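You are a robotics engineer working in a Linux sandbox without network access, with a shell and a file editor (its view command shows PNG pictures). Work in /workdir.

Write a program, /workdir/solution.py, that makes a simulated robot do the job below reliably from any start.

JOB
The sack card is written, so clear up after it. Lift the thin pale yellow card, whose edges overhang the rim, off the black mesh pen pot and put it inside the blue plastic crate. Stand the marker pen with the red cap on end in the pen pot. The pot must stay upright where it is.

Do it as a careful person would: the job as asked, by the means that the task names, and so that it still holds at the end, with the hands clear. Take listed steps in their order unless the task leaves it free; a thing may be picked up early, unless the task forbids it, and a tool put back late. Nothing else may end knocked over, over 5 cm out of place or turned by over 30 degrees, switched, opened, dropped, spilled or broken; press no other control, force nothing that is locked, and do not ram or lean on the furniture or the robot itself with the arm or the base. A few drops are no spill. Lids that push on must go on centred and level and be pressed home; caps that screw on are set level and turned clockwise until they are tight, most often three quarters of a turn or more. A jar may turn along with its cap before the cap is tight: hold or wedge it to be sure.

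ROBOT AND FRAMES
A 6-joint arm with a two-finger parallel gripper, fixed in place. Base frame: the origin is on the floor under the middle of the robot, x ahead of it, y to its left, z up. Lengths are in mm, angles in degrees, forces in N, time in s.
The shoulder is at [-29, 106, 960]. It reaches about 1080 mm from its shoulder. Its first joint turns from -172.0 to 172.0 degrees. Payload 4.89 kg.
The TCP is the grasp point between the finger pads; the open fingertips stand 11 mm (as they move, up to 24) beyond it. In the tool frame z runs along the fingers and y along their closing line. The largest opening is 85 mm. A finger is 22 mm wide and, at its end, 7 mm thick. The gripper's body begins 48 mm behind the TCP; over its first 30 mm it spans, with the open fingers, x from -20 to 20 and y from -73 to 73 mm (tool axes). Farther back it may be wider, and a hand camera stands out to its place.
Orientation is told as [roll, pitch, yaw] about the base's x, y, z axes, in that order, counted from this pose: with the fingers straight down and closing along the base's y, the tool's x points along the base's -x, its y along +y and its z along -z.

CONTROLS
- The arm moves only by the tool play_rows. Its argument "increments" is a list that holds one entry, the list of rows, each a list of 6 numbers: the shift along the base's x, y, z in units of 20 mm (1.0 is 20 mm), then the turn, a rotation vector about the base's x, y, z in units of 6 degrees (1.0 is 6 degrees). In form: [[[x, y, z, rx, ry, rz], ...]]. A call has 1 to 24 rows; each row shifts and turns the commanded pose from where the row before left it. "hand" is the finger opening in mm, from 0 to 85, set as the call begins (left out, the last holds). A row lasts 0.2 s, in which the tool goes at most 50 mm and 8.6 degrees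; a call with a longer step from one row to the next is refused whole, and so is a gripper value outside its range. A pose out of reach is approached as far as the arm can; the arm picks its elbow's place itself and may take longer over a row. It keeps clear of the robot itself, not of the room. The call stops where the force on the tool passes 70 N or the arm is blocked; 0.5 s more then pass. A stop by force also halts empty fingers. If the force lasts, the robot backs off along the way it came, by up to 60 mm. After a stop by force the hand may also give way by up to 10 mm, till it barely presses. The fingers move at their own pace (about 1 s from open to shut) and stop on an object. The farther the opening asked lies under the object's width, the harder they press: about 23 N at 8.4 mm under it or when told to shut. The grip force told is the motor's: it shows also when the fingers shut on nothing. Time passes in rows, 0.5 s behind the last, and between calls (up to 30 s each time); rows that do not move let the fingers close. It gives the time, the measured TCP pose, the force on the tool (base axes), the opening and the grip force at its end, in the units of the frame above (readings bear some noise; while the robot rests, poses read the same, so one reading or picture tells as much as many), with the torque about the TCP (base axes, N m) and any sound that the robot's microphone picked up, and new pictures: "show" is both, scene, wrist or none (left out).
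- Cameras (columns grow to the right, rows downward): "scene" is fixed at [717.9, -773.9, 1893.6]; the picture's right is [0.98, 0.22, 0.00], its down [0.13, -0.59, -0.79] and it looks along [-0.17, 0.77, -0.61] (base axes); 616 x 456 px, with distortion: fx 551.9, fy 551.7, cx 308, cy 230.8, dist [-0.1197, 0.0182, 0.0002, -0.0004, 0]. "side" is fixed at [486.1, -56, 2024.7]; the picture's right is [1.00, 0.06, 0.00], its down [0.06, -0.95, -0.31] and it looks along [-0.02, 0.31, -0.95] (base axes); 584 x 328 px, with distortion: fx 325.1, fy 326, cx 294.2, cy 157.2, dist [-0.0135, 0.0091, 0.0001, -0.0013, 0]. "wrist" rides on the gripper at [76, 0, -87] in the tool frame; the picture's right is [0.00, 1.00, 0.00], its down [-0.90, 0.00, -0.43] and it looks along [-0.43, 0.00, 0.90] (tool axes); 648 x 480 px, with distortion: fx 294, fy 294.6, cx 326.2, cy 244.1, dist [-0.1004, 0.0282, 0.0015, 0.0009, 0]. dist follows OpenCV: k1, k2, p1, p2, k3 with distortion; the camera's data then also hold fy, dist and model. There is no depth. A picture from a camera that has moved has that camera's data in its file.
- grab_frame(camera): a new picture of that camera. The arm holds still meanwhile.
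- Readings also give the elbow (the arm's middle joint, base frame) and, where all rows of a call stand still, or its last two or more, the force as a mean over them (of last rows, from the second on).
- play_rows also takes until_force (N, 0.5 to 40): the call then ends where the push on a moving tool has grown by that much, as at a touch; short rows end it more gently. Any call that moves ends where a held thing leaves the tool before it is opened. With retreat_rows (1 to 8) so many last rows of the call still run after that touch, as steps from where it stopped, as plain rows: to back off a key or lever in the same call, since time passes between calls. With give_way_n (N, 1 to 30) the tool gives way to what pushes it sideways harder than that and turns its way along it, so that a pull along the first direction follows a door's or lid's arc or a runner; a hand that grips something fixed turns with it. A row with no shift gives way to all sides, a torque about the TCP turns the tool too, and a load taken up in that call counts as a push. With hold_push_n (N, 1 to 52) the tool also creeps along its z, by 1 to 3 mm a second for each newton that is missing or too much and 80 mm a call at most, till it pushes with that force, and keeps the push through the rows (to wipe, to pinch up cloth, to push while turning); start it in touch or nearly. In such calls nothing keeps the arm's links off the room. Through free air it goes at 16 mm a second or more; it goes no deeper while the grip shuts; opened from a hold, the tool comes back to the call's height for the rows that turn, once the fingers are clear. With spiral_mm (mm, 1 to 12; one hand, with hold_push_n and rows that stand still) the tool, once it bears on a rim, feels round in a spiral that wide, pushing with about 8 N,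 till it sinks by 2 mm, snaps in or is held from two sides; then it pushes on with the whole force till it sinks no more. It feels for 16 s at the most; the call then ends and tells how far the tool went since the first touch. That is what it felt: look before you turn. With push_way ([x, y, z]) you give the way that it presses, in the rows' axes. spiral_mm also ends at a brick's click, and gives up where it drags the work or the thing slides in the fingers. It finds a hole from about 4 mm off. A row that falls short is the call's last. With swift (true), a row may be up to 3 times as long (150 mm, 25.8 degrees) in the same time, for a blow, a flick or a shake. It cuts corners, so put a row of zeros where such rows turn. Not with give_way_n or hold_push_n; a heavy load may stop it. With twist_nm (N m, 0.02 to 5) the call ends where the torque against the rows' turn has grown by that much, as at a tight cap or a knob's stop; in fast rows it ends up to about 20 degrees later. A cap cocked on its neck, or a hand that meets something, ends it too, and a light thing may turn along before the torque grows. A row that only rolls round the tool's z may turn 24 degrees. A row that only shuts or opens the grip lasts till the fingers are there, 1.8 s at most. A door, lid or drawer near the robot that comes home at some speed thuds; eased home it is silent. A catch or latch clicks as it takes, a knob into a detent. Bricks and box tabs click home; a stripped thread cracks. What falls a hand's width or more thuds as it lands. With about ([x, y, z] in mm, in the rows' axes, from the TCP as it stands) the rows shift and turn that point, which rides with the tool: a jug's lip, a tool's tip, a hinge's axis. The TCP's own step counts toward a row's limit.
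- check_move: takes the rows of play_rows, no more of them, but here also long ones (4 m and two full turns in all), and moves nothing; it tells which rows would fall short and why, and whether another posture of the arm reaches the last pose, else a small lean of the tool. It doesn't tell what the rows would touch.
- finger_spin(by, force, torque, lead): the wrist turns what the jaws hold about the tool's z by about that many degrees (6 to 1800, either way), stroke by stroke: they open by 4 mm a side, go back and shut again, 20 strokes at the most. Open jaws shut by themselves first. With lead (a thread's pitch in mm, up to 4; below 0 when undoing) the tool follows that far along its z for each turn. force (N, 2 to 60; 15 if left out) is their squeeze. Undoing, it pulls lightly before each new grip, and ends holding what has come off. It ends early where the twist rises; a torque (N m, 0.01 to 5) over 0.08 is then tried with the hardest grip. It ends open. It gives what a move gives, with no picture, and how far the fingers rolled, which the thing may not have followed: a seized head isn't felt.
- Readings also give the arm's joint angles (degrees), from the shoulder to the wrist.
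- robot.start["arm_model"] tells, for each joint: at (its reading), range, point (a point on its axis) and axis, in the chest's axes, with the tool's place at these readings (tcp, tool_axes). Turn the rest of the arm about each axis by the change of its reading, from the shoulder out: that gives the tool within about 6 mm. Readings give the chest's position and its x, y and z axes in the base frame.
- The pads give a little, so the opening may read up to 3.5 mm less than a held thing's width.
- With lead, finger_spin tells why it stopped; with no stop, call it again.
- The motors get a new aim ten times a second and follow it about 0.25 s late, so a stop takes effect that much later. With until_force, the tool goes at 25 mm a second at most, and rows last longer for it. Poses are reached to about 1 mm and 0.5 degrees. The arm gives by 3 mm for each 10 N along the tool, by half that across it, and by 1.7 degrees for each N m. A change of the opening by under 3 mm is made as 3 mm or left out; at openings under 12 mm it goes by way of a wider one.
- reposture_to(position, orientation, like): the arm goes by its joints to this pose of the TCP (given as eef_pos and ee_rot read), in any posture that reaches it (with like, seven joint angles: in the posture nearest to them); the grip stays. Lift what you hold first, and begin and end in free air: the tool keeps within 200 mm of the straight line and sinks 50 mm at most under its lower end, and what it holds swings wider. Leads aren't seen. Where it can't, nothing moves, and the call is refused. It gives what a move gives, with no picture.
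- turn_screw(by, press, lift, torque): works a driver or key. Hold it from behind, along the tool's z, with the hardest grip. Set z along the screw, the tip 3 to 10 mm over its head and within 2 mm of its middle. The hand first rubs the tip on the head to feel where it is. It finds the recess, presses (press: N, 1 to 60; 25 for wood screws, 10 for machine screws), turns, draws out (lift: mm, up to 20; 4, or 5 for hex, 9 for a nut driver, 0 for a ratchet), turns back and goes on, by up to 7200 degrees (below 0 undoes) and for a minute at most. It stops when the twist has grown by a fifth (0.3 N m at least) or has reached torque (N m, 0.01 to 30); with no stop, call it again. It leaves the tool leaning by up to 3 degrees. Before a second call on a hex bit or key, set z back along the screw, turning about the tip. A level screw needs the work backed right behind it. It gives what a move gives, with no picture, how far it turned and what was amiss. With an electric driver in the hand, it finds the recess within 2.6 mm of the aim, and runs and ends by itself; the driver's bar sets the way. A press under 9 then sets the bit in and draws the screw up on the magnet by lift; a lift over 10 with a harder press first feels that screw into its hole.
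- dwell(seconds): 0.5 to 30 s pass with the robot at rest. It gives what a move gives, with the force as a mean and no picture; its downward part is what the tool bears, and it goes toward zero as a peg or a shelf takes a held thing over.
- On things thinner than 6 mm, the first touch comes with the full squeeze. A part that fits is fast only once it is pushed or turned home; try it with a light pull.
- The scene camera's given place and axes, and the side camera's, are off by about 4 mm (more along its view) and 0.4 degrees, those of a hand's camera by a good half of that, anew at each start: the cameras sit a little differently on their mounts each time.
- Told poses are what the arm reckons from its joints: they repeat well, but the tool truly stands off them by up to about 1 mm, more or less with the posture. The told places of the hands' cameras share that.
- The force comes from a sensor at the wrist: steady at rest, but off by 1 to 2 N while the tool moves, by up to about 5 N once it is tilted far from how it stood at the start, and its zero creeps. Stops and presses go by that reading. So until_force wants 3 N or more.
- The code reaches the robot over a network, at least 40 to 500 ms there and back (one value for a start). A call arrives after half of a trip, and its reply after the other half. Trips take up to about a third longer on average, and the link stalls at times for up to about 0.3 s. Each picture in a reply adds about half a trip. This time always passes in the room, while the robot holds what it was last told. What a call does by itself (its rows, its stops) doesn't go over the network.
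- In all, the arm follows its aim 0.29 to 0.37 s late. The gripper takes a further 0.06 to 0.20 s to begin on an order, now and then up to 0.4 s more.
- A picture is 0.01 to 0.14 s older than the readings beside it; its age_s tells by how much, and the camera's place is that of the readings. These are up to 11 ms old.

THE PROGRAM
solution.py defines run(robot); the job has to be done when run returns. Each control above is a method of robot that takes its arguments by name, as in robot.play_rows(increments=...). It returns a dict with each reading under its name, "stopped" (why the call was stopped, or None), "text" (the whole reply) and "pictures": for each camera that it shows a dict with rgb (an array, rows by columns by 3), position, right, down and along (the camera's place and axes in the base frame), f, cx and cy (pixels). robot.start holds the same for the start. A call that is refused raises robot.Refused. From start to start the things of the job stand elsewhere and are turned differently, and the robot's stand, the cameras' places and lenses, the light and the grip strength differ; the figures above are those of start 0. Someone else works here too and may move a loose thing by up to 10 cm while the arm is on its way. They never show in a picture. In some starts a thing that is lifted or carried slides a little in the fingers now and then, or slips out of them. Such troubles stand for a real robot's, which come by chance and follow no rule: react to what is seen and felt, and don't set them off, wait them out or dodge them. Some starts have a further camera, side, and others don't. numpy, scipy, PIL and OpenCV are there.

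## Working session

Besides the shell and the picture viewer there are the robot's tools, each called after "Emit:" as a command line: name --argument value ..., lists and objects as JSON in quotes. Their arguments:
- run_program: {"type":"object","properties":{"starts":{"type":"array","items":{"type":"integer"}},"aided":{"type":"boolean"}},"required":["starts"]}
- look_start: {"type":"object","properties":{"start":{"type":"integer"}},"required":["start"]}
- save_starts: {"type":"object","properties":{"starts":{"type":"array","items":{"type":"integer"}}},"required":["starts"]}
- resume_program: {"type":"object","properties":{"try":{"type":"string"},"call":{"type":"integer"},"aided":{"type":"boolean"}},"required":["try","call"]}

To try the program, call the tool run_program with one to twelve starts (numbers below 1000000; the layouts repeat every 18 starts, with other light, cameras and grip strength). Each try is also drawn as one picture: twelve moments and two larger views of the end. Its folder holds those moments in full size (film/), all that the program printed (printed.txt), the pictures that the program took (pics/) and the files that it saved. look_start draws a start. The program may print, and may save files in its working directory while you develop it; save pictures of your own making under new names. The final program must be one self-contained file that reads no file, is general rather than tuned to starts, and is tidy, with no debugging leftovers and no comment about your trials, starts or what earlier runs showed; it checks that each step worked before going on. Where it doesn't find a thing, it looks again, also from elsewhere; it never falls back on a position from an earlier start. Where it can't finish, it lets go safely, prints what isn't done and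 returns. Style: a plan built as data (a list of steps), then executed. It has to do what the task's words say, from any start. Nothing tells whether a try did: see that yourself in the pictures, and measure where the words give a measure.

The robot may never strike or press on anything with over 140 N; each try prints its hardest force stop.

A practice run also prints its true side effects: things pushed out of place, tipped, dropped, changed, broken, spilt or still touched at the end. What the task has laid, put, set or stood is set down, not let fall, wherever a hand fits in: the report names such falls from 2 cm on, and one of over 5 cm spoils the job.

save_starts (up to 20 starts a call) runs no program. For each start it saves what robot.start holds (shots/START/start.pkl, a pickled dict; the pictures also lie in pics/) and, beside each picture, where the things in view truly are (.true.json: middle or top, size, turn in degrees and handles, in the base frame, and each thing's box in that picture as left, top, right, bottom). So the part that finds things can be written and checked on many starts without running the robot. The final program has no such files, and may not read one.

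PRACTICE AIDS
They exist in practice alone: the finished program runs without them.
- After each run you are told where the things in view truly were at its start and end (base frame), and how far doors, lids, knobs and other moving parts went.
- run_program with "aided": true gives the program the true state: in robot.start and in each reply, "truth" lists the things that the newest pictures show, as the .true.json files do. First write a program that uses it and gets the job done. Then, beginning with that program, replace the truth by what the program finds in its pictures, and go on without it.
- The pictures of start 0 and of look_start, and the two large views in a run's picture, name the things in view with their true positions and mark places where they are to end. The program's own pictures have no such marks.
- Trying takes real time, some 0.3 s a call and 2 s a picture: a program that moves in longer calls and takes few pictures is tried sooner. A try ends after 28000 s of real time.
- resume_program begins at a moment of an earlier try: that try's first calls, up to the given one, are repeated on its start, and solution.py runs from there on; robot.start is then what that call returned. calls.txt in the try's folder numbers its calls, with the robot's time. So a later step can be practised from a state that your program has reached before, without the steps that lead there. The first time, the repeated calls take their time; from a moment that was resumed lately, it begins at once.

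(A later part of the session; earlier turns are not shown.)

```bash
cd /workdir/dev; cat p4_plan.py
```

```text
# ---------------------------------------------------------------- things in the hand

@dataclass
class Load:
    """A held thing's pose, and its shape as balls, in the tool frame."""

    origin: np.ndarray
    axes: np.ndarray
    balls: np.ndarray
    for_crate: bool


def in_hand(place, position, axes):
    """A level thing's pose in the frame of a tool at this pose."""
    return (place[:3] - position) @ axes, axes.T @ turn("z", place[3])


def swing(vector, goal):
    return Rotation.align_vectors([goal], [vector])[0].as_matrix()


def held_card(card, position, axes):
    """The card once the pads have shut on it and turned it to their plane."""
    origin, card_axes = in_hand(card, position, axes)
    flat, tip = swing(card_axes[:, 2], [0, np.sign(card_axes[1, 2]), 0]), np.array([0, 0, tip_reach(0)])
    origin, card_axes = (tip + flat @ (origin - tip)) * [1, 0, 1], flat @ card_axes
    spots = origin + combinations((-1, -0.33, 0.33, 1), (-1, 0, 1), (0,)) * np.r_[CARD_HALF, 0] @ card_axes.T
    return Load(origin, card_axes, np.c_[spots, np.ones(len(spots))], True)


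def marker_load(origin, marker_axes):
    spots = origin + np.outer(MARKER_STATIONS, marker_axes[:, 0])
    return Load(origin, marker_axes, np.c_[spots, np.full(len(spots), MARKER_RADIUS)], False)


def held_marker(marker, position, axes):
    """The marker once the pads have shut on it and lined it up."""
    origin, marker_axes = in_hand(marker, position, axes)
    return marker_load(origin * [1, 0, 1], swing(marker_axes[:, 0], marker_axes[:, 0] * [1, 0, 1]) @ marker_axes)


def seen_marker(load, view, position, axes):
    """The held marker as a view shows it; it may have pivoted on the pads, or slid along."""
    pivot = load.origin + GRIP_STATION * load.axes[:, 0]

    def shifted(changes):
        turns = turn("y", changes[:, 0])
        return pivot + rotate(turns, load.origin - pivot + changes[:, 1:] * load.axes[:, 0]), turns @ load.axes

    def score(changes):
        origins, turns = shifted(changes)
        fit = sum(match(marker_pattern(gap), [view], position + origins @ axes.T, axes @ turns) for gap in (3.5, 1.5)) / 2
        return fit - (np.abs(changes) / [1000, 500]).sum(1)

    changes = combinations(np.arange(-60, 61, 1.5), np.arange(-20, 21, 2))
    change, fit = climb(score, changes[score(changes).argmax()], np.ones(2), halvings=1)
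    return marker_load(*(part[0] for part in shifted(change[None]))) if fit > 0.4 else load


# ---------------------------------------------------------------- choosing poses
# Each chooser lays out many ways of doing its step as straight legs between TCP positions, with the
# tool's turn held, and ranks them by the room that they leave. Lower costs are better.

LEAST_GAP, PATH_GAP, EASY_GAP = 8.0, 35.0, 45.0
CARD_OPENING, MARKER_OPENING, WIDE_OPEN = 44.0, 34.0, 85.0
GRIP_STATION = -6.0  # where the marker is held, from the middle of its cap
MARKER_STATIONS = np.linspace(MARKER_RADIUS - CAP_HALF, TAIL_END - MARKER_RADIUS, 6)
SIGHT = np.array([-0.2, 0.0, 0.98])  # the hand camera's clearest line of sight, in the tool frame


@dataclass
class Way:
    cost: float
    stops: np.ndarray  # TCP positions, in order
    axes: np.ndarray


def cheapest_first(ways):
    return sorted(ways, key=lambda way: way.cost)


def leg_lengths(positions, axes):
    """The lengths of the legs of paths of poses; a degree of turn counts as 6 mm."""
    return np.maximum(np.linalg.norm(np.diff(positions, axis=-2), axis=-1),
                      6 * angle_between(axes[..., 1:, :, :], axes[..., :-1, :, :]))


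class Planner:
    """Plans for an arm that stands at these joint angles, and shuns the poses where the hand has knocked."""

    def __init__(self, arm, room, joints, knocks=()):
        self.arm, self.room, self.joints, self.knocks = arm, room, joints, knocks

    def supposing(self, way=None, **places):
        """The planner for things at other places, and for the arm at the end of a way."""
        joints = self.joints if way is None else self.arm.joints(way.stops[-1], way.axes)
        return Planner(self.arm, self.room.changed(**places), joints, self.knocks)

    def gap(self, joints, opening, load=None, touch=()):
        """The least gap round the robot.

        The pads and the load may come up to what `touch` names, and the hand needs half the gap to it.
        """
        position, axes = self.arm.pose(joints)
        hand = place_balls(hand_balls(opening), position, axes)
        pads = place_balls(np.r_[finger_balls(opening), load.balls] if load else finger_balls(opening), position, axes)
        gaps = [self.arm.self_gap(joints, hand)]
        for (centres, radii), weight in ((self.arm.balls(joints), 1), (hand, 2), (pads, None)):
            for name, distance in self.room.distances(centres).items():
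                if name not in touch or weight:
                    gaps.append((distance - radii).min(-1) * (weight if name in touch else 1))
        return np.min(gaps, 0)

    def rank(self, stops, axes, costs, opening, load=None, touch=()):
        """The workable ways, best first; a load is let go at the second stop."""
        if not len(stops):
            return []
        shares = np.linspace(0, 1, 3, endpoint=False)[:, None]
        legs = stops[:, :-1, None] + shares * np.diff(stops, axis=1)[:, :, None]
        path = np.concatenate([legs.reshape(len(stops), -1, 3), stops[:, -1:]], 1)
        joints = self.arm.joints(path, np.broadcast_to(axes[:, None], path.shape + (3,)))
        slack = self.arm.slack(joints).min(1)
        usable = (slack > 3) & (np.abs(np.diff(joints, axis=1)) < 45).all((1, 2))
        for position, turned in self.knocks:
            usable &= (np.linalg.norm(path - position, axis=-1).min(1) > 30) | (angle_between(axes, turned) > 25)
        left, gap = np.flatnonzero(usable), np.full(len(stops), np.inf)
        for point in np.argsort(path[..., 2].mean(0)):
            if len(left):
                carried = load if point <= len(shares) else None
                gap[left] = np.minimum(gap[left], self.gap(joints[left, point], opening, carried, touch))
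                left = left[gap[left] > LEAST_GAP]
        journey = self.joints + np.linspace(0, 1, 6)[:, None] * (joints[left, :1] - self.joints)
        costs = (costs[left] + 8 * ramp(gap[left], EASY_GAP, 0) ** 2 + 2 * ramp(slack[left], 20, 0) ** 2
                 + leg_lengths(*self.arm.pose(journey)).sum(1) / (170 if load else 1200))
        return cheapest_first(map(Way, costs, stops[left], axes[left]))

    def paired(self, grips, load_of, sequels_of):
        """Rank grips together with the best way of going on that each one leaves."""
        ranked, tried = [], set()
        for grip in grips:
            load = load_of(grip)
            hold = (*np.rint(4 * load.axes[:, 0]), *np.rint(load.axes[:, 2]), load.origin[0] > 0)
            if hold not in tried and not any(grip.cost + 2 > way.cost for way in ranked):
                tried.add(hold)
                ranked += [replace(grip, cost=grip.cost + sequel.cost) for sequel in sequels_of(grip, load)[:1]]
        return cheapest_first(ranked)

    # ---- paths

    def paths(self, goal, anchor):
        """Paths of joint angles to a goal; most of them carry `anchor`, a point of the tool, up, over and down."""
        share = np.linspace(0, 1, 81)[:, None]
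        start, change = self.joints, goal - self.joints
        first, last = (position + axes @ anchor for position, axes in map(self.arm.pose, (start, goal)))
        up, down = ramp(share, 0, 0.2), ramp(share, 0.8, 1)
        timings = [((0.12, 0.88), (0.12, 0.88)), ((0.12, 0.5), (0.42, 0.88)), ((0.5, 0.88), (0.12, 0.58))]
        paths = [start + share * change]
        for (carry, twist), lift, back in itertools.product(timings, (0, 40, 90, 160, 250), (0, -60, 90)):
            carried, twisted = ramp(share, *carry), ramp(share, *twist)
            joints = start + np.c_[carried, np.tile(twisted, 5)] * change
            axes, top = self.arm.pose(joints)[1], max(first[2], last[2]) + lift
            points = first + carried * (last - first) - back * (up - down) * heading(joints[:, 0])
            points[:, 2:] = first[2] + up * (top - first[2]) + down * (last[2] - top)
            paths.append(self.arm.joints(points - axes @ anchor, axes))
        bulges = np.random.default_rng(0).normal([0, -15, -10, 0, 0, 0], [15, 15, 20, 25, 20, 25], (150, 6))
        return np.array(paths + [paths[0] + bulge * np.sin(np.pi * share) for bulge in bulges])

    def tolls(self, points, load):
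        """What a millimetre of carrying costs at these points: most where a falling load would be out of reach."""
        room = self.room
        in_crate = ramp(room.crate_distance(points), -20, -70)
        astray = (2 * ramp(points[..., 0], room.front + 130, room.front) ** 2 + ramp(room.elbow_room(points), 40, 0)) * (1 - in_crate)
        return 1 + 2 * astray + (-0.8 if load.for_crate else 3) * in_crate + (points[..., 2] - room.bench) / 600

    def routes(self, goal, opening, load=None):
        """Free paths of joint angles to a goal, the cheapest first; tight ones come last."""
        ends = np.array([self.joints, goal])
        anchor = load.balls[:, :3].mean(0) if load else np.zeros(3)
        paths = self.paths(goal, anchor)
        paths = paths[(np.abs(np.diff(paths, axis=1)) < 12).all((1, 2))
                      & (self.arm.slack(paths).min(1) > min(1, self.arm.slack(ends).min() - 1))]
        positions, axes = self.arm.pose(paths)
        lengths = leg_lengths(positions, axes)
        costs = lengths * (self.tolls((positions + axes @ anchor)[:, 1:], load) if load else 1)
        end_gaps = self.gap(ends, opening, load) - 3
        tight = []
        for index in np.argsort(costs.sum(1)):
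            gaps, along = self.gap(paths[index], opening, load), np.r_[0, np.cumsum(lengths[index])]
            needs = np.minimum(PATH_GAP, np.minimum(end_gaps[0] + along / 8, end_gaps[1] + (along[-1] - along) / 8))
            lack = (needs - gaps).max()
            if lack <= 0:
                yield paths[index]
            elif (gaps > np.minimum(needs, 2 * LEAST_GAP) - 4).all():
                tight.append((lack, index))
        yield from (paths[index] for _, index in sorted(tight))

    # ---- looking and drawing

    def viewpoints(self, target, distance, bearing, lean):
        """Poses from which the hand camera sees a point: about this far off, along this bearing, with this lean."""
        turned, leans, reach = combinations(np.arange(-180, 180, 20), (0, 10, 20, 30, 40), (1, 1.25, 1.5)).T
        axes = tool_axes(bearing + turned, 90 - leans, 180)
        sight = distance * reach[:, None] * rotate(axes, SIGHT)
        distances = self.room.distances(target - np.linspace(0.25, 1, 8)[:, None, None] * sight)
        hidden = np.min([distances[name] for name in ("clutter", "crate") if name in distances], (0, 1)) < 12
        costs = np.abs(turned) / 40 + np.abs(leans - lean) / 15 + 3 * (reach - 1) + 6 * hidden
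        return self.rank((target - sight - rotate(axes, CAMERA))[:, None], axes, costs, WIDE_OPEN)

    def strokes(self, point, shift, touch, cost=0.0):
        """Ways to press the shut fingertips on a point and draw them along: [above, on it, drawn, above]."""
        bearing, lean, yaw = combinations(np.arange(0, 360, 45), (0, 20, 35), np.arange(0, 360, 45)).T
        axes = turn("z", azimuth(shift) + bearing) @ turn("y", lean) @ turn("z", yaw - bearing) @ TOOL_DOWN
        sag = np.abs(axes[:, 2, :2]) @ [PAD_HALF_WIDTH, PAD_THICKNESS]
        on = point - tip_reach(0) * axes[..., 2] + sag[:, None] * UP
        stops = on[:, None] + [70 * UP, 0 * UP, shift, shift + 70 * UP]
        askew = (bearing % 180 > 0) | (yaw % 90 > 0)  # such tips tend to slide off a round thing
        return self.rank(stops, axes, cost + lean / 15 * (1 + 3 * askew), 0, touch=("bench", *touch))

    # ---- the card

    def pinches(self):
        """Ways to slide the fingers round an overhanging part of the card: [above, before, round it, at, lifted]."""
        room = self.room
        ways, offsets = combinations(np.arange(0, 360, 6), np.arange(-64, 65, 4)).T
        ahead, side, along = heading(ways), heading(ways + 90), np.arange(-80.0, 81, 2)
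        middle = room.card[:3] + offsets[:, None] * side
        lanes = middle[:, None] + np.linspace(-1, 1, 5)[:, None] * PAD_HALF_WIDTH * side[:, None]
        points = lanes[:, None] + along[:, None, None] * ahead[:, None, None]
        on_card, to_support = room.card_distance(points) < 0, room.support_distance(points)

        # The lower finger stops short of the support, and the card's edge stays on the pads.
        blocked = to_support.min(2) < (6 if room.card_on_pot else 3)
        depth = np.minimum(np.where(blocked, along - 1, 0).min(1), np.where(on_card.any(2), along, 0).min(1) + 27)
        overlap = (on_card.mean(2) * (along < depth[:, None])).sum(1) / 14

        dips = (6, 12, 18) if room.card_on_pot else (12, 20, 28, 36)
        index, dips, rolls = combinations(np.flatnonzero(overlap > 0.45), dips, (-90, 90)).reshape(-1, 3).T
        index = index.astype(int)
        axes = tool_axes(ways[index], dips, rolls)
        rise = np.full(len(index), 10.0)
        if room.card_on_pot:
            # The shut pads lift the near edge so far that the card's far side does not bear on the rim.
            far_rim = (room.pot - room.card)[:3] @ ahead[index].T + POT_RADIUS
            rise = (far_rim - depth[index]) * np.tan(np.radians(dips)) + 2
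        at = middle[index] + depth[index, None] * ahead[index] + rise[:, None] * UP - tip_reach(0) * axes[..., 2]
        around = at - np.maximum(rise - np.minimum(8, 14 - dips / 3), 0)[:, None] * UP
        before = around - 55 * ahead[index]
        beside = room.clutter_distance(room.card[:3] + rotate(turn("z", room.card[3]), CARD_CORNERS)).min()
        lifted = at - np.clip(45 - beside, 0, 25) * ahead[index] + (90 + room.bench + POT_HEIGHT - room.card[2]) * UP
        stops = np.stack([before + 90 * UP, before, around, at, lifted], 1)
        touch = ("card", "pot" if room.card_on_pot else "bench")
        return self.rank(stops, axes, 3 * (1 - overlap[index]) + dips / 12, CARD_OPENING, touch=touch)

    def layings(self, load):
        """Ways to lay the card down in the crate: [above, edge on the floor, hand low, hand free, above]."""
        crate, floor = self.room.crate, self.room.bench + CRATE_FLOOR
        ways = []
        for clearance, spin in itertools.product((7, 21, 35), (0, 90, 180, 270)):
            # The card slopes down to one of its edges, along the x of `slide`.
            slide, corners = load.axes @ turn("z", spin), CARD_CORNERS @ turn("z", spin)
            if slide[2, 0] < 0.6 or (clearance > 7 and len(ways) > 100):
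                continue
            reach = corners[:, 0].max()
            spots = combinations(np.arange(-120, 121, 24), np.arange(-72, 73, 24), (0,), np.arange(0, 360, 15))
            lying = spots[:, None, :3] + np.einsum("nij,kj->nki", turn("z", spots[:, 3]), corners)
            margin = -box_distance(lying, CRATE_RIM_HALF - CRATE_WALL).max(1)
            index, slopes, slants = combinations(np.flatnonzero(margin > 12), (45, 55, 65, 73, 80), (0, 70)).T
            spot, margin = spots[index.astype(int)], margin[index.astype(int)]
            downhill = heading(spot[:, 3] + crate[3])
            axes = turn("z", spot[:, 3] + crate[3]) @ turn("y", slopes) @ slide.T
            rests = np.r_[crate[:2], floor] + rotate(turn("z", crate[3]), spot[:, :3])
            down = rests + reach * downhill + 2 * UP - rotate(axes, load.origin + reach * slide[:, 0])

            # Opened, the lower finger takes the high edge down with it and then draws out from under it.
            balls = finger_balls(CARD_OPENING)
            pads, radii = place_balls(balls[balls[:, 1] * slide[1, 2] < 0], down, axes)
            under = ((pads - rests[:, None]) * downhill[:, None]).sum(-1).max(1) + radii[0] + reach
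            sink = (pads[..., 2] - radii).min(1) - floor - clearance
            low = down - sink[:, None] * UP - (under - 8)[:, None] * downhill
            free = low - 20 * downhill
            rise = (CRATE_HEIGHT + 30) * UP - slants[:, None] * heading(azimuth(down - self.arm.base))
            stops = np.stack([down + rise, down, low, free, free + rise], 1)
            costs = slopes / 40 + reach / 25 + clearance / 10 + ramp(margin, 60, 20) + 2 * (1 - slide[2, 0]) + slants / 200
            ways += self.rank(stops, axes, costs, CARD_OPENING, load, touch=("bench", "crate floor"))
        return cheapest_first(ways)

    def card_grips(self):
        card = self.room.card
        return self.paired(self.pinches(), lambda way: held_card(card, way.stops[-2], way.axes),
                           lambda way, load: self.supposing(way, card=None).layings(load))

    def card_strokes(self):
        """Ways to draw the card, flat on the bench, some way towards a spot on the edge where it can be pinched."""
        room, card = self.room, self.room.card
        rim = rotate(turn("z", card[3]), outline(CARD_HALF, count=5, trim=1)[0])
        edge_x = room.front + max(12, rim[:, 0].max() - 45)
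        grid = plane_grid(card[2], CELL, (edge_x, card[1] - 50 * CELL), (max(card[0], edge_x) + 150, card[1] + 50 * CELL))
        tolls = 300 * ramp(room.elbow_room(grid[:, :, None] + rim).min(-1), 25, -5) ** 4
        tolls += 4 * ramp(grid[..., 0], edge_x + 40, edge_x)
        if room.marker is not None:
            tolls += 30 * ramp(room.marker_distance(grid[:, :, None] + rim).min(-1), 30, 0)
        to_go = np.full(tolls.shape, 1e6)
        for column in np.flatnonzero(tolls[0, 2::4] < 8) * 4 + 2:
            for pinch in self.supposing(card=np.r_[grid[0, column], card[3]]).pinches()[:1]:
                to_go[0, column] = 6 * pinch.cost
        moves = combinations((-1, 0, 1), (-1, 0, 1)).astype(int)
        lengths = np.linalg.norm(moves, axis=1)
        for _ in range(sum(tolls.shape)):
            to_go = np.minimum(to_go, tolls + ndimage.grey_erosion(to_go, structure=-lengths.reshape(3, 3), mode="nearest"))
        cell = np.array([max(0, round((card[0] - edge_x) / CELL)), 50])
        if to_go[tuple(cell)] >= 1e6:
            return []
        for _ in range(7):
            around = np.clip(cell + moves, 0, np.array(tolls.shape) - 1)
            cell = around[(to_go[tuple(around.T)] + 0.9 * lengths).argmin()]
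        shift = grid[tuple(cell)] - card[:3]
        if np.linalg.norm(shift) < 3:
            return []

        # The card turns least when it is pressed on the line that its middle is to follow.
        ahead, ways = shift / np.linalg.norm(shift), []
        for offset in rotate(turn("z", card[3]), combinations((0, -22, 22, -44, 44), (0, -20, 20), (0,))):
            cost = np.linalg.norm(np.cross(offset, ahead)) / 8 + abs(offset @ ahead + 12) / 15
            ways += self.strokes(card[:3] + offset, shift, ("card",), cost)[:3]
        return cheapest_first(ways)

    # ---- the marker

    def cap_grips(self):
        """Ways to take the lying marker by its cap: [above, at, lifted]. With a tilt the hand leans back over the cap."""
        marker = self.room.marker
        tilt, roll, skew, bank = combinations((0, 10, 20, 30, 40), (0, 180), (0, -7, 7), (0, -8, 8, -14, 14)).T
        axes = turn("z", marker[3] + skew) @ turn("x", bank) @ tool_axes(0, 90 - tilt, roll)
        # Open or shut, the fingers' lowest corner passes just over the bench.
        tips = [[PAD_HALF_WIDTH, opening / 2 + PAD_THICKNESS, tip_reach(opening)]
                for opening in (MARKER_OPENING, 2 * MARKER_RADIUS)]
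        height = (np.abs(axes[:, 2]) @ np.transpose(tips)).max(1) + 2 - MARKER_RADIUS
        at = marker[:3] + GRIP_STATION * heading(marker[3]) + (height / axes[:, 2, 2])[:, None] * axes[..., 2]
        stops = at[:, None] + np.outer((110, 0, 110), UP)
        costs = np.abs(tilt - 20) / 25 + roll / 180 + np.abs(skew) / 7 + np.abs(bank) / 6
        return self.rank(stops, axes, costs, MARKER_OPENING, touch=("bench", "marker"))

    def standings(self, load):
        """Ways to stand the marker in the pot: [above, on its floor, clear, above]."""
        way, lean = combinations(np.arange(0, 360, 6), (0, 8, 15)).T
        along = load.axes[:, 0]
        across = np.array([0.0, 0.0, 1.0]) - along[2] * along
        across /= np.linalg.norm(across)
        axes = turn("z", way) @ turn("y", lean) @ np.array([across, np.cross(-along, across), -along])
        tail = self.room.pot[:3] + POT_FLOOR * UP - (POT_HEIGHT / 2 * np.tan(np.radians(lean)))[:, None] * heading(way)
        down = tail - rotate(axes, load.origin + TAIL_END * along)
        clear = down - 50 * axes[..., 2] + 45 * UP
        stops = np.stack([down + (POT_HEIGHT + 30) * UP, down, clear, clear + 50 * UP], 1)
        return self.rank(stops, axes, lean / 5, MARKER_OPENING, load, touch=("pot", "bench"))

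    def marker_grips(self):
        marker = self.room.marker
        return self.paired(self.cap_grips(), lambda way: held_marker(marker, way.stops[-2], way.axes),
                           lambda way, load: self.supposing(way, marker=None).standings(load))

    def marker_strokes(self):
        """Ways to bring the marker to where its cap can be gripped: slid along under the fingertips, or raked sideways."""
        room, marker = self.room, self.room.marker
        along, across = heading(marker[3]), heading(marker[3] + 90)
        middle = marker[:3] + MARKER_STATIONS.mean() * along
        body = marker[:3] + np.outer(MARKER_STATIONS, along)
        ways = []
        for way, length in itertools.product((along, -along, across, -across), (40, 70, 110, 160, 220)):
            swept = body + np.linspace(0, length, 12)[:, None, None] * way
            room_left = np.minimum(room.elbow_room(swept), swept[..., 0] - room.front - 15).min(1)
            if room_left.min() < min(room_left[0] - 4, MARKER_RADIUS + 8):
                continue
            for grip in self.supposing(marker=marker + np.r_[length * way, 0]).cap_grips()[:1]:
                if abs(way @ along) > 0.5:
                    tops = middle + np.outer((0, -40, 40), along) + MARKER_RADIUS * UP
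                    strokes = [stroke for top in tops
                               for stroke in self.strokes(top, length * way, ("marker", "clutter", "crate", "pot"))[:1]]
                else:
                    strokes = self.strokes(middle - 24 * way - MARKER_RADIUS * UP, (length + 6) * way, ("marker",))[:1]
                ways += [replace(stroke, cost=stroke.cost + grip.cost + length / 80) for stroke in strokes]
        return cheapest_first(ways)
```

```bash
cd /workdir/dev; cat p5_move.py p6_job.py
```

```text
# ---------------------------------------------------------------- moving

TOUCH_FORCE, GUARD_FORCE, DRAW_FORCE = 4.0, 7.0, 5.0  # N


class Mover:
    """Plays paths on the robot and keeps its latest readings."""

    ROW_MM, ROW_DEGREES, MOST_ROWS, EASING_ROWS = 20.0, 6.0, 23, 2
    BRISK, STEADY, GENTLE, CREEP = 40.0, 20.0, 6.0, 1.6  # paces, in mm a row

    def __init__(self, robot):
        self.robot, self.reply = robot, robot.start
        self.aim = self.axes  # the tool's turn, which straight legs keep
        self.way_out = []  # positions that lead back to free air
        self.knocks = []  # poses where the hand met something that was not foreseen

    @property
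    def position(self):
        return np.array(self.reply["eef_pos"], float)

    @property
    def axes(self):
        return Rotation.from_euler("xyz", self.reply["ee_rot"], degrees=True).as_matrix() @ TOOL_DOWN

    @property
    def joints(self):
        return np.array(self.reply["joint angles"], float)[Arm.JOINTS]

    @property
    def opening(self):
        return float(self.reply["gripper_width"])

    @property
    def dropped(self):
        return "left the tool" in (self.reply["stopped"] or "")

    def play(self, rows, **options):
        """Returns why the call was stopped, or None."""
        self.reply = self.robot.play_rows(increments=[np.round(rows, 5).tolist()], **options)
        return self.reply["stopped"]

    def rows(self, positions, axes):
        """The rows that lead from the present pose through these poses."""
        turns = Rotation.from_matrix(np.concatenate([[self.axes], axes]))
        return np.c_[np.diff(positions, axis=0, prepend=[self.position]) / self.ROW_MM,
                     (turns[1:] * turns[:-1].inv()).as_rotvec(degrees=True) / self.ROW_DEGREES]

    def can_follow(self, positions, axes):
        return "would fall short" not in self.robot.check_move(increments=[self.rows(positions, axes).tolist()])["text"]

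    def follow(self, positions, axes, pace, **options):
        """Go through these poses, easing in and out of each call; returns why it was stopped, or None."""
        positions, axes = np.concatenate([[self.position], positions]), np.concatenate([[self.axes], axes])
        along = np.r_[0, np.cumsum(leg_lengths(positions, axes) + 1e-6)]
        calls = int(np.ceil(along[-1] / (pace * (self.MOST_ROWS - self.EASING_ROWS))))
        speeds = np.convolve(np.ones(int(np.ceil(along[-1] / (pace * calls)))), np.ones(self.EASING_ROWS + 1))
        for call in range(calls):
            marks = np.minimum((call + np.cumsum(speeds) / speeds.sum()) / calls, 1) * along[-1]
            points = np.stack([np.interp(marks, along, column) for column in positions.T], 1)
            rows = self.rows(points, Slerp(along, Rotation.from_matrix(axes))(marks).as_matrix())
            stopped = self.play(np.r_[rows, np.zeros((1, 6))], **options)
            if stopped:
                self.aim = axes[-1] if len(axes) == 2 else self.axes
                return stopped
        self.aim = axes[-1]
        return None

    def go(self, positions, axes, pace, **options):
        """Follow a path to its end."""
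        stopped = self.follow(positions, axes, pace, **options)
        if stopped:
            raise Setback(stopped)
        if np.linalg.norm(self.position - positions[-1]) > 6:
            raise Setback("the arm fell short of its aim")

    def feel(self, position, pace=CREEP, force=TOUCH_FORCE):
        """Go straight on until something is touched; returns whether it was."""
        touched = self.follow([position], [self.aim], pace, until_force=force)
        if self.dropped:
            raise Setback(touched)
        return bool(touched)

    def check_reached(self, position, within):
        if np.linalg.norm(self.position - position) > within:
            self.knocks.append((self.position, self.axes))
            raise Setback("something is in the way")

    def approach(self, position):
        """A straight leg into a tight place, which ends at a light knock and can be backed out of."""
        self.way_out.insert(0, self.position)
        self.feel(position, self.STEADY, GUARD_FORCE)
        self.check_reached(position, 5)

    def set_down(self, position, early, beyond=0.0):
        """Come down on a position; returns whether something was touched, from that early to that far beyond it."""
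        up = (self.position - position) / np.linalg.norm(self.position - position)
        self.way_out.insert(0, self.position)
        touched = self.feel(position + 14 * up, self.STEADY, GUARD_FORCE) or self.feel(position - beyond * up)
        self.check_reached(position, early)
        return touched

    def leave(self, positions, pace=STEADY):
        """Straight legs out into free air."""
        self.way_out = list(positions)
        while self.way_out:
            self.go(self.way_out[:1], [self.aim], pace)
            self.way_out.pop(0)

    def grip(self, opening):
        self.play(np.zeros((5, 6)), hand=float(opening))

    def picture(self, camera):
        return self.robot.grab_frame(camera=camera)["pictures"][camera]


# ---------------------------------------------------------------- the steps

CARD_GOAL, MARKER_GOAL = "put the card inside the crate", "stand the marker in the pot"
SURVEY_EYES = [np.array([430.0, y, 1470.0]) for y in (260, 130, 0, -130)]
MOST_STROKES = 14


class Job:
    def __init__(self, robot):
        self.mover, self.arm, self.room = Mover(robot), Arm(robot.start), Room.unseen()
        self.fixed_cameras = [name for name in robot.start["pictures"] if name != "wrist"]
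        self.mount = np.zeros(6)  # the hand camera's mounting error
        self.bench = self.wood = None  # the bench's measured height, and its colour
        self.overview = []  # the fixed cameras' views at the last survey
        self.doubted = set()  # the things that these cameras have already shown as moved
        self.load = self.taken_by = None  # what is held, and the way and the opening that it was taken with
        self.card_handled = False
        self.done = set()

    @property
    def planner(self):
        return Planner(self.arm, self.room, self.mover.joints, self.mover.knocks)

    # ---- getting about

    def set_out(self, ways, purpose, **options):
        """Go round the obstacles to the start of the best way that the robot can follow; returns that way."""
        mover, widest = self.mover, max(self.mover.opening, options.get("hand", 0))
        for way in ways[:12]:
            paths = self.planner.routes(self.arm.joints(way.stops[0], way.axes), widest, self.load)
            for path in itertools.islice(paths, 3):
                positions, axes = self.arm.pose(path[5::5])
                if mover.can_follow(np.r_[positions, way.stops], np.r_[axes, [way.axes] * len(way.stops)]):
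                    mover.go(*self.arm.pose(path[1:]), Mover.BRISK, **options)
                    return way
        raise Setback(f"there is no room to {purpose}")

    def draw(self, ways, purpose):
        """Draw the fingertips over something; returns how far they went."""
        mover, way = self.mover, self.set_out(ways, purpose, hand=0.0)
        above, on, drawn, _ = way.stops
        if not mover.set_down(on, early=25, beyond=12):
            raise Setback("the fingertips touched nothing")
        start = mover.position
        mover.follow([start + drawn - on], [way.axes], Mover.GENTLE, hold_push_n=DRAW_FORCE, push_way=[0, 0, -1])
        shift = (mover.position - start) * [1, 1, 0]
        mover.leave([above + shift])
        return shift

    def recover(self):
        """Back out of a step that failed, and put what is still held back where it was taken."""
        mover = self.mover
        if mover.dropped:
            self.load = None
        mover.leave(mover.way_out)
        if self.load:
            way, opening = self.taken_by
            *way_in, at, lifted = way.stops
            self.set_out([replace(way, stops=np.array([lifted, at]))], "put it back")
            mover.set_down(at, early=40)
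            mover.grip(opening)
            self.load = None
            mover.leave(way_in[::-1])

    # ---- looking

    def view(self):
        view = View(self.mover.picture("wrist")).remounted(self.mount)
        return view if self.wood is None else view.classify(self.wood)

    def look_at(self, target, distance, turned=0, lean=0):
        """A view of a point, from the robot's side of it or turned round it."""
        bearing = azimuth(target - self.arm.base) + turned
        self.set_out(self.planner.viewpoints(target, distance, bearing, lean), "look", hand=WIDE_OPEN)
        return self.view()

    def fixed_views(self):
        """The fixed cameras' views, each with the bench's colour as that camera shows it."""
        bare = plane_grid(self.room.bench, CELL)
        clear = (self.room.elbow_room(bare) > 30) & (np.abs(bare[..., 0] - self.room.front - 200) < 180)
        views = []
        for name in self.fixed_cameras:
            view = View(self.mover.picture(name), on_hand=False)
            tint, seen = view.sample(view.tint, bare)
            views.append(view.classify(np.median(tint[seen & clear], axis=0) if (seen & clear).any() else self.wood))
        return views

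    def search(self, name, kind, views, heights, near=None):
        """Find a thing at one of these heights over the bench, looking from other places if need be."""
        def groups():
            yield views
            yield from ([view] for view in views + self.fixed_views())
            for y, ahead in itertools.product((250, 0, 500, -250, 750), (130, 380)):
                spot = np.array([self.room.front + ahead, y, self.room.bench])
                if self.planner.viewpoints(spot, 480, azimuth(spot - self.arm.base), 10):
                    yield [self.look_at(spot, 480, lean=10)]

        for group in groups():
            for height in heights:
                place = find(kind, group, self.room.bench + height, near)
                if place is not None:
                    return place
        raise Setback(f"the {name} was not found")

    def measure(self, name, kind, place, middle=0.0):
        """A thing's place from a close view; `middle` is how far its middle lies along it."""
        for turned in (0, 70, -70):
            found = find(kind, [self.look_at(place[:3] + middle * heading(place[3]), 290, turned)], place[2], place)
            if found is not None:
                return found
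        raise Setback(f"the {name} is not where it was seen")

    def watch(self, name, kind, place):
        """Ask the fixed cameras whether a thing that the hand camera can't see now has been moved."""
        if name not in self.doubted and any(has_moved(kind, place, *pair) for pair in zip(self.overview, self.fixed_views())):
            self.doubted.add(name)
            raise Setback(f"the {name} has been moved")

    def survey(self):
        """Map the bench anew and find the crate; returns the views."""
        if self.load:
            raise Setback("the hand is not free")
        axes, views = tool_axes(0, 85, 180), []
        for eye in SURVEY_EYES:
            self.set_out([Way(0, np.array([eye - axes @ CAMERA]), axes)], "look", hand=WIDE_OPEN)
            views.append(self.view())
        bench, front, self.wood, heights = survey_bench(views)
        views = [view.classify(self.wood) for view in views]
        self.room = room = Room(self.bench or bench, front, heights).changed(pot=self.room.pot, marker=self.room.marker)
        self.overview = self.fixed_views()
        room.crate = self.search("crate", CRATE, views, [0])
        closer = find(CRATE, views + [self.look_at(room.crate[:3] + CRATE_HEIGHT * UP, 480, lean=20)], room.bench)
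        room.crate = room.crate if closer is None else closer
        return views

    def note_marker(self, views):
        """Keep track of the marker as an obstacle; where the card hides it, its last place holds."""
        marker = find(MARKER, views, self.room.bench + MARKER_RADIUS)
        if marker is not None:
            self.room.marker = marker

    def settle(self):
        self.room.settle(min(SURVEY_EYES, key=lambda eye: abs(eye[1] - self.room.pot[1])))

    def card_in_crate(self):
        crate = self.room.crate
        return any(card_area(self.look_at(crate[:3], 520, turned), crate) > 1200 for turned in (0, 70, -70))

    def marker_in_pot(self):
        mouth = self.room.pot[:3] + POT_HEIGHT * UP
        return red_over([self.look_at(mouth, 330, turned, 30) for turned in (45, -45)], self.room.pot) > 0.6

    # ---- the card

    def find_card(self):
        if self.card_handled and self.card_in_crate():
            self.done.add(CARD_GOAL)
            return
        views = self.survey()
        room = self.room
        room.card = self.search("card", CARD, views, [POT_HEIGHT, 0])
        if not room.card_on_pot:
            room.pot = self.search("pot", POT, views, [0], room.pot)
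        elif room.pot is None or not self.card_handled:
            room.pot = room.card - np.r_[POT_HEIGHT * UP, 0]
        self.note_marker(views)
        self.settle()

    def measure_card(self):
        """The first time, views from all round also give the hand camera's error and the bench's height."""
        room, views, places = self.room, [], []
        if self.card_handled or not room.card_on_pot:
            room.card = self.measure("card", CARD, room.card)
            return
        for turned, lean in ((70, 20), (-70, 20), (0, 0)):
            views.append(self.look_at(room.card[:3], 260, turned, lean))
            place = find(CARD, views[-1:], room.card[2], room.card, free_height=True)
            if place is None or level_distance(place, room.card) > 18:
                raise Setback("the card is not where it was seen")
            place[3] = room.card[3] + (place[3] - room.card[3] + 90) % 180 - 90
            places.append(refine(CARD, views[-1:], place, (1.5, 1.0), free_height=True)[0])
        error, room.card = calibrate(views, places)
        self.mount = self.mount + error
        room.pot = room.card - np.r_[POT_HEIGHT * UP, 0]
        self.bench = room.bench = room.crate[2] = room.pot[2]

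    def free_card(self):
        """A card that lies flat on the bench is drawn to the edge until it overhangs."""
        room = self.room
        for _ in range(MOST_STROKES):
            if room.card_on_pot or self.planner.card_grips():
                return
            shift = self.draw(self.planner.card_strokes(), "draw the card to the bench's edge")
            room.card = self.measure("card", CARD, room.card + np.r_[shift, 0])
            self.note_marker([self.view()])
        raise Setback("the card does not follow the fingers")

    def take_card(self):
        room, mover = self.room, self.mover
        way = self.set_out(self.planner.card_grips(), "pinch the card", hand=CARD_OPENING)
        _, before, around, at, lifted = way.stops
        if not stays(CARD, self.view(), room.card, 8):
            raise Setback("the card has been moved")
        for stop in (before, around, at):
            mover.approach(stop)
        mover.grip(0)
        place, room.card, self.card_handled = room.card, None, True
        self.load, self.taken_by = held_card(place, mover.position, mover.axes), (way, CARD_OPENING)
        mover.leave([lifted])
        if stays(CARD, self.view(), place, 30):
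            self.load, room.card = None, place
            raise Setback("the card did not come along")

    def lay_card(self):
        mover = self.mover
        _, down, low, free, clear = self.set_out(self.planner.layings(self.load), "lay the card down").stops
        self.watch("crate", CRATE, self.room.crate)
        mover.set_down(down, early=50, beyond=12)
        mover.grip(CARD_OPENING)
        self.load = None
        mover.feel(low, Mover.GENTLE)
        mover.leave([free + mover.position - low, clear])

    def check_card(self):
        if not self.card_in_crate():
            raise Setback("the card is not seen in the crate")
        self.done.add(CARD_GOAL)

    # ---- the marker

    def find_marker(self):
        if self.room.pot is None or self.room.card_on_pot:
            raise Setback("the pot is not free")
        views = self.survey()
        room = self.room
        room.pot = self.search("pot", POT, views, [0], room.pot)
        room.marker = find(MARKER, views, room.bench + MARKER_RADIUS)
        if room.marker is None:
            if self.marker_in_pot():
                self.done.add(MARKER_GOAL)
                return
            room.marker = self.search("marker", MARKER, views, [MARKER_RADIUS])
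        self.settle()

    def free_marker(self):
        """A marker whose cap lies too near other things is drawn into the open."""
        room = self.room
        for _ in range(MOST_STROKES):
            room.marker = self.measure("marker", MARKER, room.marker, MARKER_STATIONS.mean())
            if self.planner.marker_grips():
                return
            # It may have followed all the way or not at all, so the next look is aimed halfway.
            room.marker[:3] += self.draw(self.planner.marker_strokes(), "get at the marker") / 2
        raise Setback("the marker does not follow the fingers")

    def take_marker(self):
        room, mover = self.room, self.mover
        way = self.set_out(self.planner.marker_grips(), "grip the marker", hand=MARKER_OPENING)
        _, at, lifted = way.stops
        if not stays(MARKER, self.view(), room.marker, 5):
            raise Setback("the marker has been moved")
        if mover.set_down(at, early=8):
            mover.feel(mover.position + 3 * UP)
        if not stays(MARKER, self.view(), room.marker, 8):
            raise Setback("the marker is not between the fingers")
        mover.grip(0)
        if abs(mover.opening - 2 * MARKER_RADIUS) > 6:
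            mover.grip(MARKER_OPENING)
            raise Setback("the fingers did not shut on the marker")
        self.load, self.taken_by = held_marker(room.marker, mover.position, mover.axes), (way, MARKER_OPENING)
        room.marker = None
        mover.leave([lifted])

    def stand_marker(self):
        mover = self.mover
        for _ in range(4):
            _, down, *way_out = self.set_out(self.planner.standings(self.load), "stand the marker in the pot").stops
            if mover.opening < MARKER_RADIUS:
                self.load = None
                raise Setback("the marker is no longer held")
            planned, self.load = self.load, seen_marker(self.load, self.view(), mover.position, mover.axes)
            if np.linalg.norm(planned.balls[-1] - self.load.balls[-1]) < 10:
                break
        else:
            raise Setback("the marker keeps shifting in the fingers")
        self.watch("pot", POT, self.room.pot)
        mover.set_down(down, early=25, beyond=15)
        mover.grip(MARKER_OPENING)
        self.load = None
        mover.leave(way_out, 2 * Mover.GENTLE)

    def check_marker(self):
        if not self.marker_in_pot():
            raise Setback("the marker is not seen in the pot")
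        self.done.add(MARKER_GOAL)


# ---------------------------------------------------------------- the plan

@dataclass(frozen=True)
class Step:
    goal: str
    name: str
    action: Callable


PLAN = [
    Step(CARD_GOAL, "find the card", Job.find_card),
    Step(CARD_GOAL, "measure the card", Job.measure_card),
    Step(CARD_GOAL, "make sure that the card overhangs", Job.free_card),
    Step(CARD_GOAL, "pinch the card and lift it", Job.take_card),
    Step(CARD_GOAL, "lay the card down", Job.lay_card),
    Step(CARD_GOAL, "check the card", Job.check_card),
    Step(MARKER_GOAL, "find the marker", Job.find_marker),
    Step(MARKER_GOAL, "make sure that the cap can be reached", Job.free_marker),
    Step(MARKER_GOAL, "grip the marker and lift it", Job.take_marker),
    Step(MARKER_GOAL, "stand the marker on the pot's floor", Job.stand_marker),
    Step(MARKER_GOAL, "check the marker", Job.check_marker),
]
MOST_SETBACKS, MOST_ALIKE = 14, 4  # a goal is given up after so many setbacks in all, or of one kind


def attempt(robot, job, name, action):
    """Returns what went wrong, or None."""
    try:
        action(job)
    except (Setback, robot.Refused) as setback:
        print(f"{name}: {setback}")
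        return "slip" if job.mover.dropped else f"{name}: {setback}"
    return None


def hopeless(setbacks):
    return sum(setbacks.values()) >= MOST_SETBACKS or any(n >= MOST_ALIKE for kind, n in setbacks.items() if kind != "slip")


def run(robot):
    """Execute the plan. After a setback the hand gets clear, and that goal's steps begin again with a new look."""
    job, goals = Job(robot), [step.goal for step in PLAN]
    index, setbacks = 0, {goal: Counter() for goal in goals}
    while index < len(PLAN):
        step = PLAN[index]
        index += 1
        if step.goal in job.done or hopeless(setbacks[step.goal]):
            continue
        setback = attempt(robot, job, step.name, step.action)
        if setback:
            setbacks[step.goal][setback] += 1
            for _ in range(3):
                if not attempt(robot, job, "get clear", Job.recover):
                    break
            index = goals.index(step.goal)
    for goal in setbacks:
        print(f"{'Done' if goal in job.done else 'NOT done'}: {goal}")
```

```bash
cd /workdir/dev; cat t_red.py t_free.py ed.py exp6.py p9_debug.py lg.sh lg2.sh sm.sh
```

```text
from lib import *
import re
for d in sorted(glob.glob('/workdir/runs/02[012]*')):
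    run=d.split('/')[-1]; st,P=pics(run); RR=pickle.load(open(d+'/rooms.pkl','rb')); wood=wood_of(P)
    S=[p for p in P if 'marker_in_pot' in p[0]]; o=[]
    for a,b in zip(S[::2],S[1::2]):
        m=b[3]['marker pen']; inside=level_distance(m,b[3]['pen pot'])<35 and m[2]>930
        o.append('%s%.1f'%('+' if inside else '-',red_over([View(x[2]).classify(wood) for x in(a,b)],RR[-1]['pot'])))
    print(run[4:],*o,end=' | ')
from lib import *
from multiprocessing import Pool
def one(run):
    st,PP=pics(run); R=pickle.load(open(f'/workdir/runs/{run}/rooms.pkl','rb'))[1]; T=dict(PP[-1][3])
    S=[p for p in PP if p[0].startswith('find_marker') and 'survey' in p[0] and p[1]=='wrist'][:4]
    b,front,w,h=survey_bench([View(p[2]) for p in S])
    room=Room(b,front,h).changed(**{n:R[n] for n in('pot','crate','marker')}); room.settle(min(SURVEY_EYES,key=lambda e:abs(e[1]-room.pot[1])))
    rng=np.random.default_rng(int(run.split('start')[1])); out=[]; m0=R['marker'].copy()
    bx=front+310; by=T.get('cardboard box front flap',[0,100])[1]; rolls=[v for k,v in T.items() if 'label' in k]
    while len(out)<int(sys.argv[1]):
        s=rng.uniform(0.2,1.1); mid=np.r_[(m0[:2]+44*heading(m0[3])[:2])*(1-s)+room.pot[:2]*s+rng.normal(0,70,2),b+9]; yaw=rng.uniform(0,360)
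        m=np.r_[mid-44.5*heading(yaw),yaw]; body=m[:3]+np.outer(np.linspace(-14,103,12),heading(yaw))
        d=min((level_distance(body,room.pot)-41).min(),room.crate_distance(body).min()+5,box_distance(body-[bx+86,by,0],np.array([86,117])).min(),*[level_distance(body,r).min()-40 for r in rolls])
        if d<9 or body[:,0].mean()<front+10: continue
        room.marker=m; P=Planner(Arm(st),room,np.array([10,10,80,88,90,-10.])); k=0; first=m.copy()
        while not P.marker_grips():
            W=P.marker_strokes(); k+=1
            if not W or k>5: k='X%d(%d,%d,%d d%d)'%(k,*first[:2],first[3],d); break
            sh=W[0].stops[2]-W[0].stops[1]; room.marker=room.marker+np.r_[sh*(1-6/np.linalg.norm(sh)),0]
        out.append(k)
    return run+' pot %s box %d,%d: '%(room.pot[:2].round(),bx,by)+' '.join(map(str,out))
if __name__=='__main__':
    with Pool(2) as p:
        for r in p.imap(one,sys.argv[2:]): print(r,flush=True)
def sub(f,*pairs):
    s=open(f).read()
    for a,b in pairs:
        assert s.count(a)==1,(f,a,s.count(a))
        s=s.replace(a,b)
    open(f,'w').write(s)

# let the card (or the marker) fall at a random point of its carry, to practise the recovery
WHAT='card'
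_go=Mover.go; _left=[2]; _ji=Job.__init__; _J=[]
def _init(self,robot): _ji(self,robot); _J.append(self)
Job.__init__=_init
def _g(self,positions,axes,pace,**k):
    job=_J[0]; load=job.load
    if load and _left[0] and len(positions)>20 and load.for_crate==(WHAT=='card'):
        _left[0]-=1
        c=positions+axes@load.balls[:,:3].mean(0); w=np.r_[0,leg_lengths(positions,axes)]
        w=w*(level_distance(c,job.room.pot)>45)*((job.room.crate_distance(c)>-10)|(WHAT!='card')); w[:2]=0; w[-3:]=0
        i=np.random.default_rng(int(abs(job.mover.robot.start['pictures']['scene']['position'][0])*10)+_left[0]).choice(len(w),p=w/w.sum())
        _go(self,positions[:i],axes[:i],pace); self.follow(positions[i:i+3],axes[i:i+3],pace,hand=60.0)
        self.grip(60); self.picture('wrist'); self.picture('scene'); self.reply['stopped']='the held thing left the tool'
        raise Setback('TEST DROP at %s'%c[i])
    _go(self,positions,axes,pace,**k)
Mover.go=_g
if WHAT=='card': PLAN=PLAN[:6]


# ---- development log (not part of the final program)
import pickle as _pk, sys as _sys, time as _time
np.set_printoptions(precision=1, suppress=True, linewidth=220)
_LOG=open('log.txt','w'); _T={}; _PICS=[]
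def _log(*a): print(*a,file=_LOG,flush=True)
def _who(): 
    f=_sys._getframe(1); n=[]
    while f:
        if isinstance(f.f_locals.get('self'),Job): n.append(f'{f.f_code.co_name}:{f.f_lineno}')
        f=f.f_back
    return '/'.join(n[::-1][:2])
def _truth(r):
    for t in r.get('truth') or []:
        if 'size' not in t: continue
        t=dict(t,name=t['name']+(str(round(t['centre'][1]/100)) if 'roll' in t['name'] else ''));o=_T.get(t['name']); v=np.r_[t['centre'],t.get('yaw') or 0,t.get('tilt') or 0]
        if o is None or np.abs(o-v).max()>0.9:
            if o is not None or t['name'] in('sack card','pen pot','marker pen','plastic crate'): _log('      TRUTH',t['name'],v)
            _T[t['name']]=v
_play=Mover.play
def _p(self,rows,**k):
    if not _T: _truth(self.robot.start)
    s=_play(self,rows,**k); r=self.reply
    _log(f"{r['clock']:6.1f}",_who(),len(rows),k,self.position,'w',r['gripper_width'],'F',r['ft_force'],'g',r['gripper_force'],(s or '')[:90], [l for l in r['text'].split('\n') if 'sound' in l or 'hear' in l] or '')
    _truth(r)
    for t in r.get('truth') or []:
        if t['name'] in('sack card','marker pen') and r['gripper_force']>10 and 'size' in t:
            c=(np.array(t['centre'])-self.position)@self.axes
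            if np.linalg.norm(c)<130: _log('      HELD',t['name'],c)
    return s
Mover.play=_p
def _pic(self,camera):
    r=self.robot.grab_frame(camera=camera); _truth(r)
    _PICS.append((_who(),camera,r['pictures'][camera],dict(_T),self.position,self.axes,self.opening)); _log('      pic',len(_PICS)-1,camera,_who())
    return r['pictures'][camera]
Mover.picture=_pic
_find=find
def find(kind,views,*a,**k):
    t=_time.process_time(); p=_find(kind,views,*a,**k)
    n={id(CARD):'card',id(MARKER):'marker',id(POT):'pot',id(CRATE):'crate'}.get(id(kind))
    extra=''
    if p is not None:
        extra='score %.2f'%upright_match(kind.pattern(kind.gaps[1]),views)(p[None])[0]
        if n=='marker': extra+=' mid %s'%(p[:3]+44.5*heading(p[3]))
    _log('      find',n,len(views),p,extra,'%.1fs'%(_time.process_time()-t)); return p
_cal=calibrate
def calibrate(v,p):
    e,q=_cal(v,p); _log('      calibrate',np.array(p).round(1).tolist(),np.round(e,2).tolist(),q); return e,q
_so=Job.set_out
def _set_out(self,ways,purpose,**k):
    w=_so(self,ways,purpose,**k); z=w.axes[:,2]
    i=[j for j,x in enumerate(ways) if x is w][0]
    if purpose!='look' or i: _log('      way',purpose,'#%d of %d'%(i,len(ways)),'cost %.1f az %d dip %d'%(w.cost,azimuth(z),np.degrees(np.arcsin(min(1,-z[2])))))
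    return w
Job.set_out=_set_out
_cf=Mover.can_follow
def _can(self,p,a):
    r=_cf(self,p,a)
    if not r: _log('      REFUSED',_who(),self.robot.check_move(increments=[self.rows(p,a).tolist()])['text'][:200])
    return r
Mover.can_follow=_can
_sm=seen_marker
def seen_marker(load,view,position,axes):
    n=_sm(load,view,position,axes); mid=lambda l:l.origin+44.5*l.axes[:,0]
    t=(_T['marker pen'][:3]-position)@axes if 'marker pen' in _T else None
    _log('      SEEN planned',mid(load),'seen',mid(n) if n is not load else None,'true',t); _HELD.append((len(_PICS)-1,load)); _pk.dump([(i,vars(l)) for i,l in _HELD],open('held.pkl','wb')); return n
_HELD=[]
def _wrap(name):
    f=globals()[name]
    def g(*a):
        r=f(*a); x=''
        if name=='stays':
            fit,sc=refine(a[0],[a[1]],a[2],a[0].gaps[:2]); x='score %.2f off %.1f'%(sc,level_distance(fit,a[2]))
        _log('      CHECK',name,r,x); return r
    globals()[name]=g
for _n in('stays','has_moved','card_area','red_over'): _wrap(_n)
_route=Planner.routes
def _r(self,goal,opening,load=None):
    for path in _route(self,goal,opening,load):
        p,a=self.arm.pose(path); g=self.gap(path,opening,load); L=leg_lengths(p,a).sum()
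        if g.min()<min(25,g[0]-1,g[-1]-1) or g.min()<10 or L>1200: _log('      ROUTE',_who(),'len %d zmax %d gap %d at %d ends %d %d'%(L,p[:,2].max(),g.min(),g.argmin(),g[0],g[-1]))
        yield path
Planner.routes=_r
_settle=Room.settle
_ROOMS=[]
def _s(self,eye):
    _settle(self,eye); _ROOMS.append({k:v for k,v in vars(self).items() if k!='field'}); _pk.dump(_ROOMS,open('rooms.pkl','wb'))
Room.settle=_s
_print=print
def print(*a,**k):
    _print(*a,**k)
    if 'file' not in k: _log('!!!!!!',*a)
_run=run
def run(robot):
    try: _run(robot)
    finally: _pk.dump((robot.start,_PICS),open('pics.pkl','wb'))
#!/bin/bash
# lg.sh RUN FROM [MAXLINES]
F='label roll|pic |cardboard box (b|r|l)|spray|sponge|tape|^ *$'
sed -n "/$2/,\$p" /workdir/runs/$1/log.txt | grep -vE "$F" | grep -vE "survey:|find (crate|pot|marker) [45]|way to look" | sed -E "s/'//g; s/ +/ /g; s/; the commanded.*//; s/\/set_out:[0-9]+//; s/stopped in //; s/the force on the tool changed.*/touch/; s/\{\} //; s/TRUTH/T/; s/ [0-9.]+s$//" | cut -c1-140 | head -${3:-60}
#!/bin/bash
# lg2.sh RUN FROM N : compact log
sed -n "/$2/,\$p" /workdir/runs/$1/log.txt | grep -E "TRUTH (sack|marker|pen|plastic)|find (card|marker) |way |!!!|hold_push|CHECK|SEEN|REFUSED|ROUTE|hand': 0.0" | grep -vE "find marker 4|has_moved False|set_out.*hand" | sed -E "s/'//g; s/ +/ /g; s/; the commanded.*//; s/\/set_out:[0-9]+//; s/stopped in //; s/TRUTH (sack|marker|pen|plastic) /T /; s/ [0-9.]+s$//; s/\{hold_push.*\}//; s/ g [0-9.]+ *$//; s/draw the card to the benchs edge/draw/" | cut -c1-120 | head -${3:-60}
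#!/bin/bash
# sm.sh PREFIX : short summary of logs
for d in /workdir/runs/$1*; do echo "== $(basename $d)"; grep -hE "ROUTE|REFUSED|SEEN|#[1-9]|!!!|stays (True|False) score 0\.[2-7]|has_moved True|card_area|red_over|way (get at|draw)" $d/log.txt | grep -v "Done:" | sed -E "s/ +/ /g; s/; the commanded.*//; s/\/set_out:[0-9]+//; s/CHECK //; s/ROUTE //" | cut -c1-110 | paste -sd'|' ; done
```

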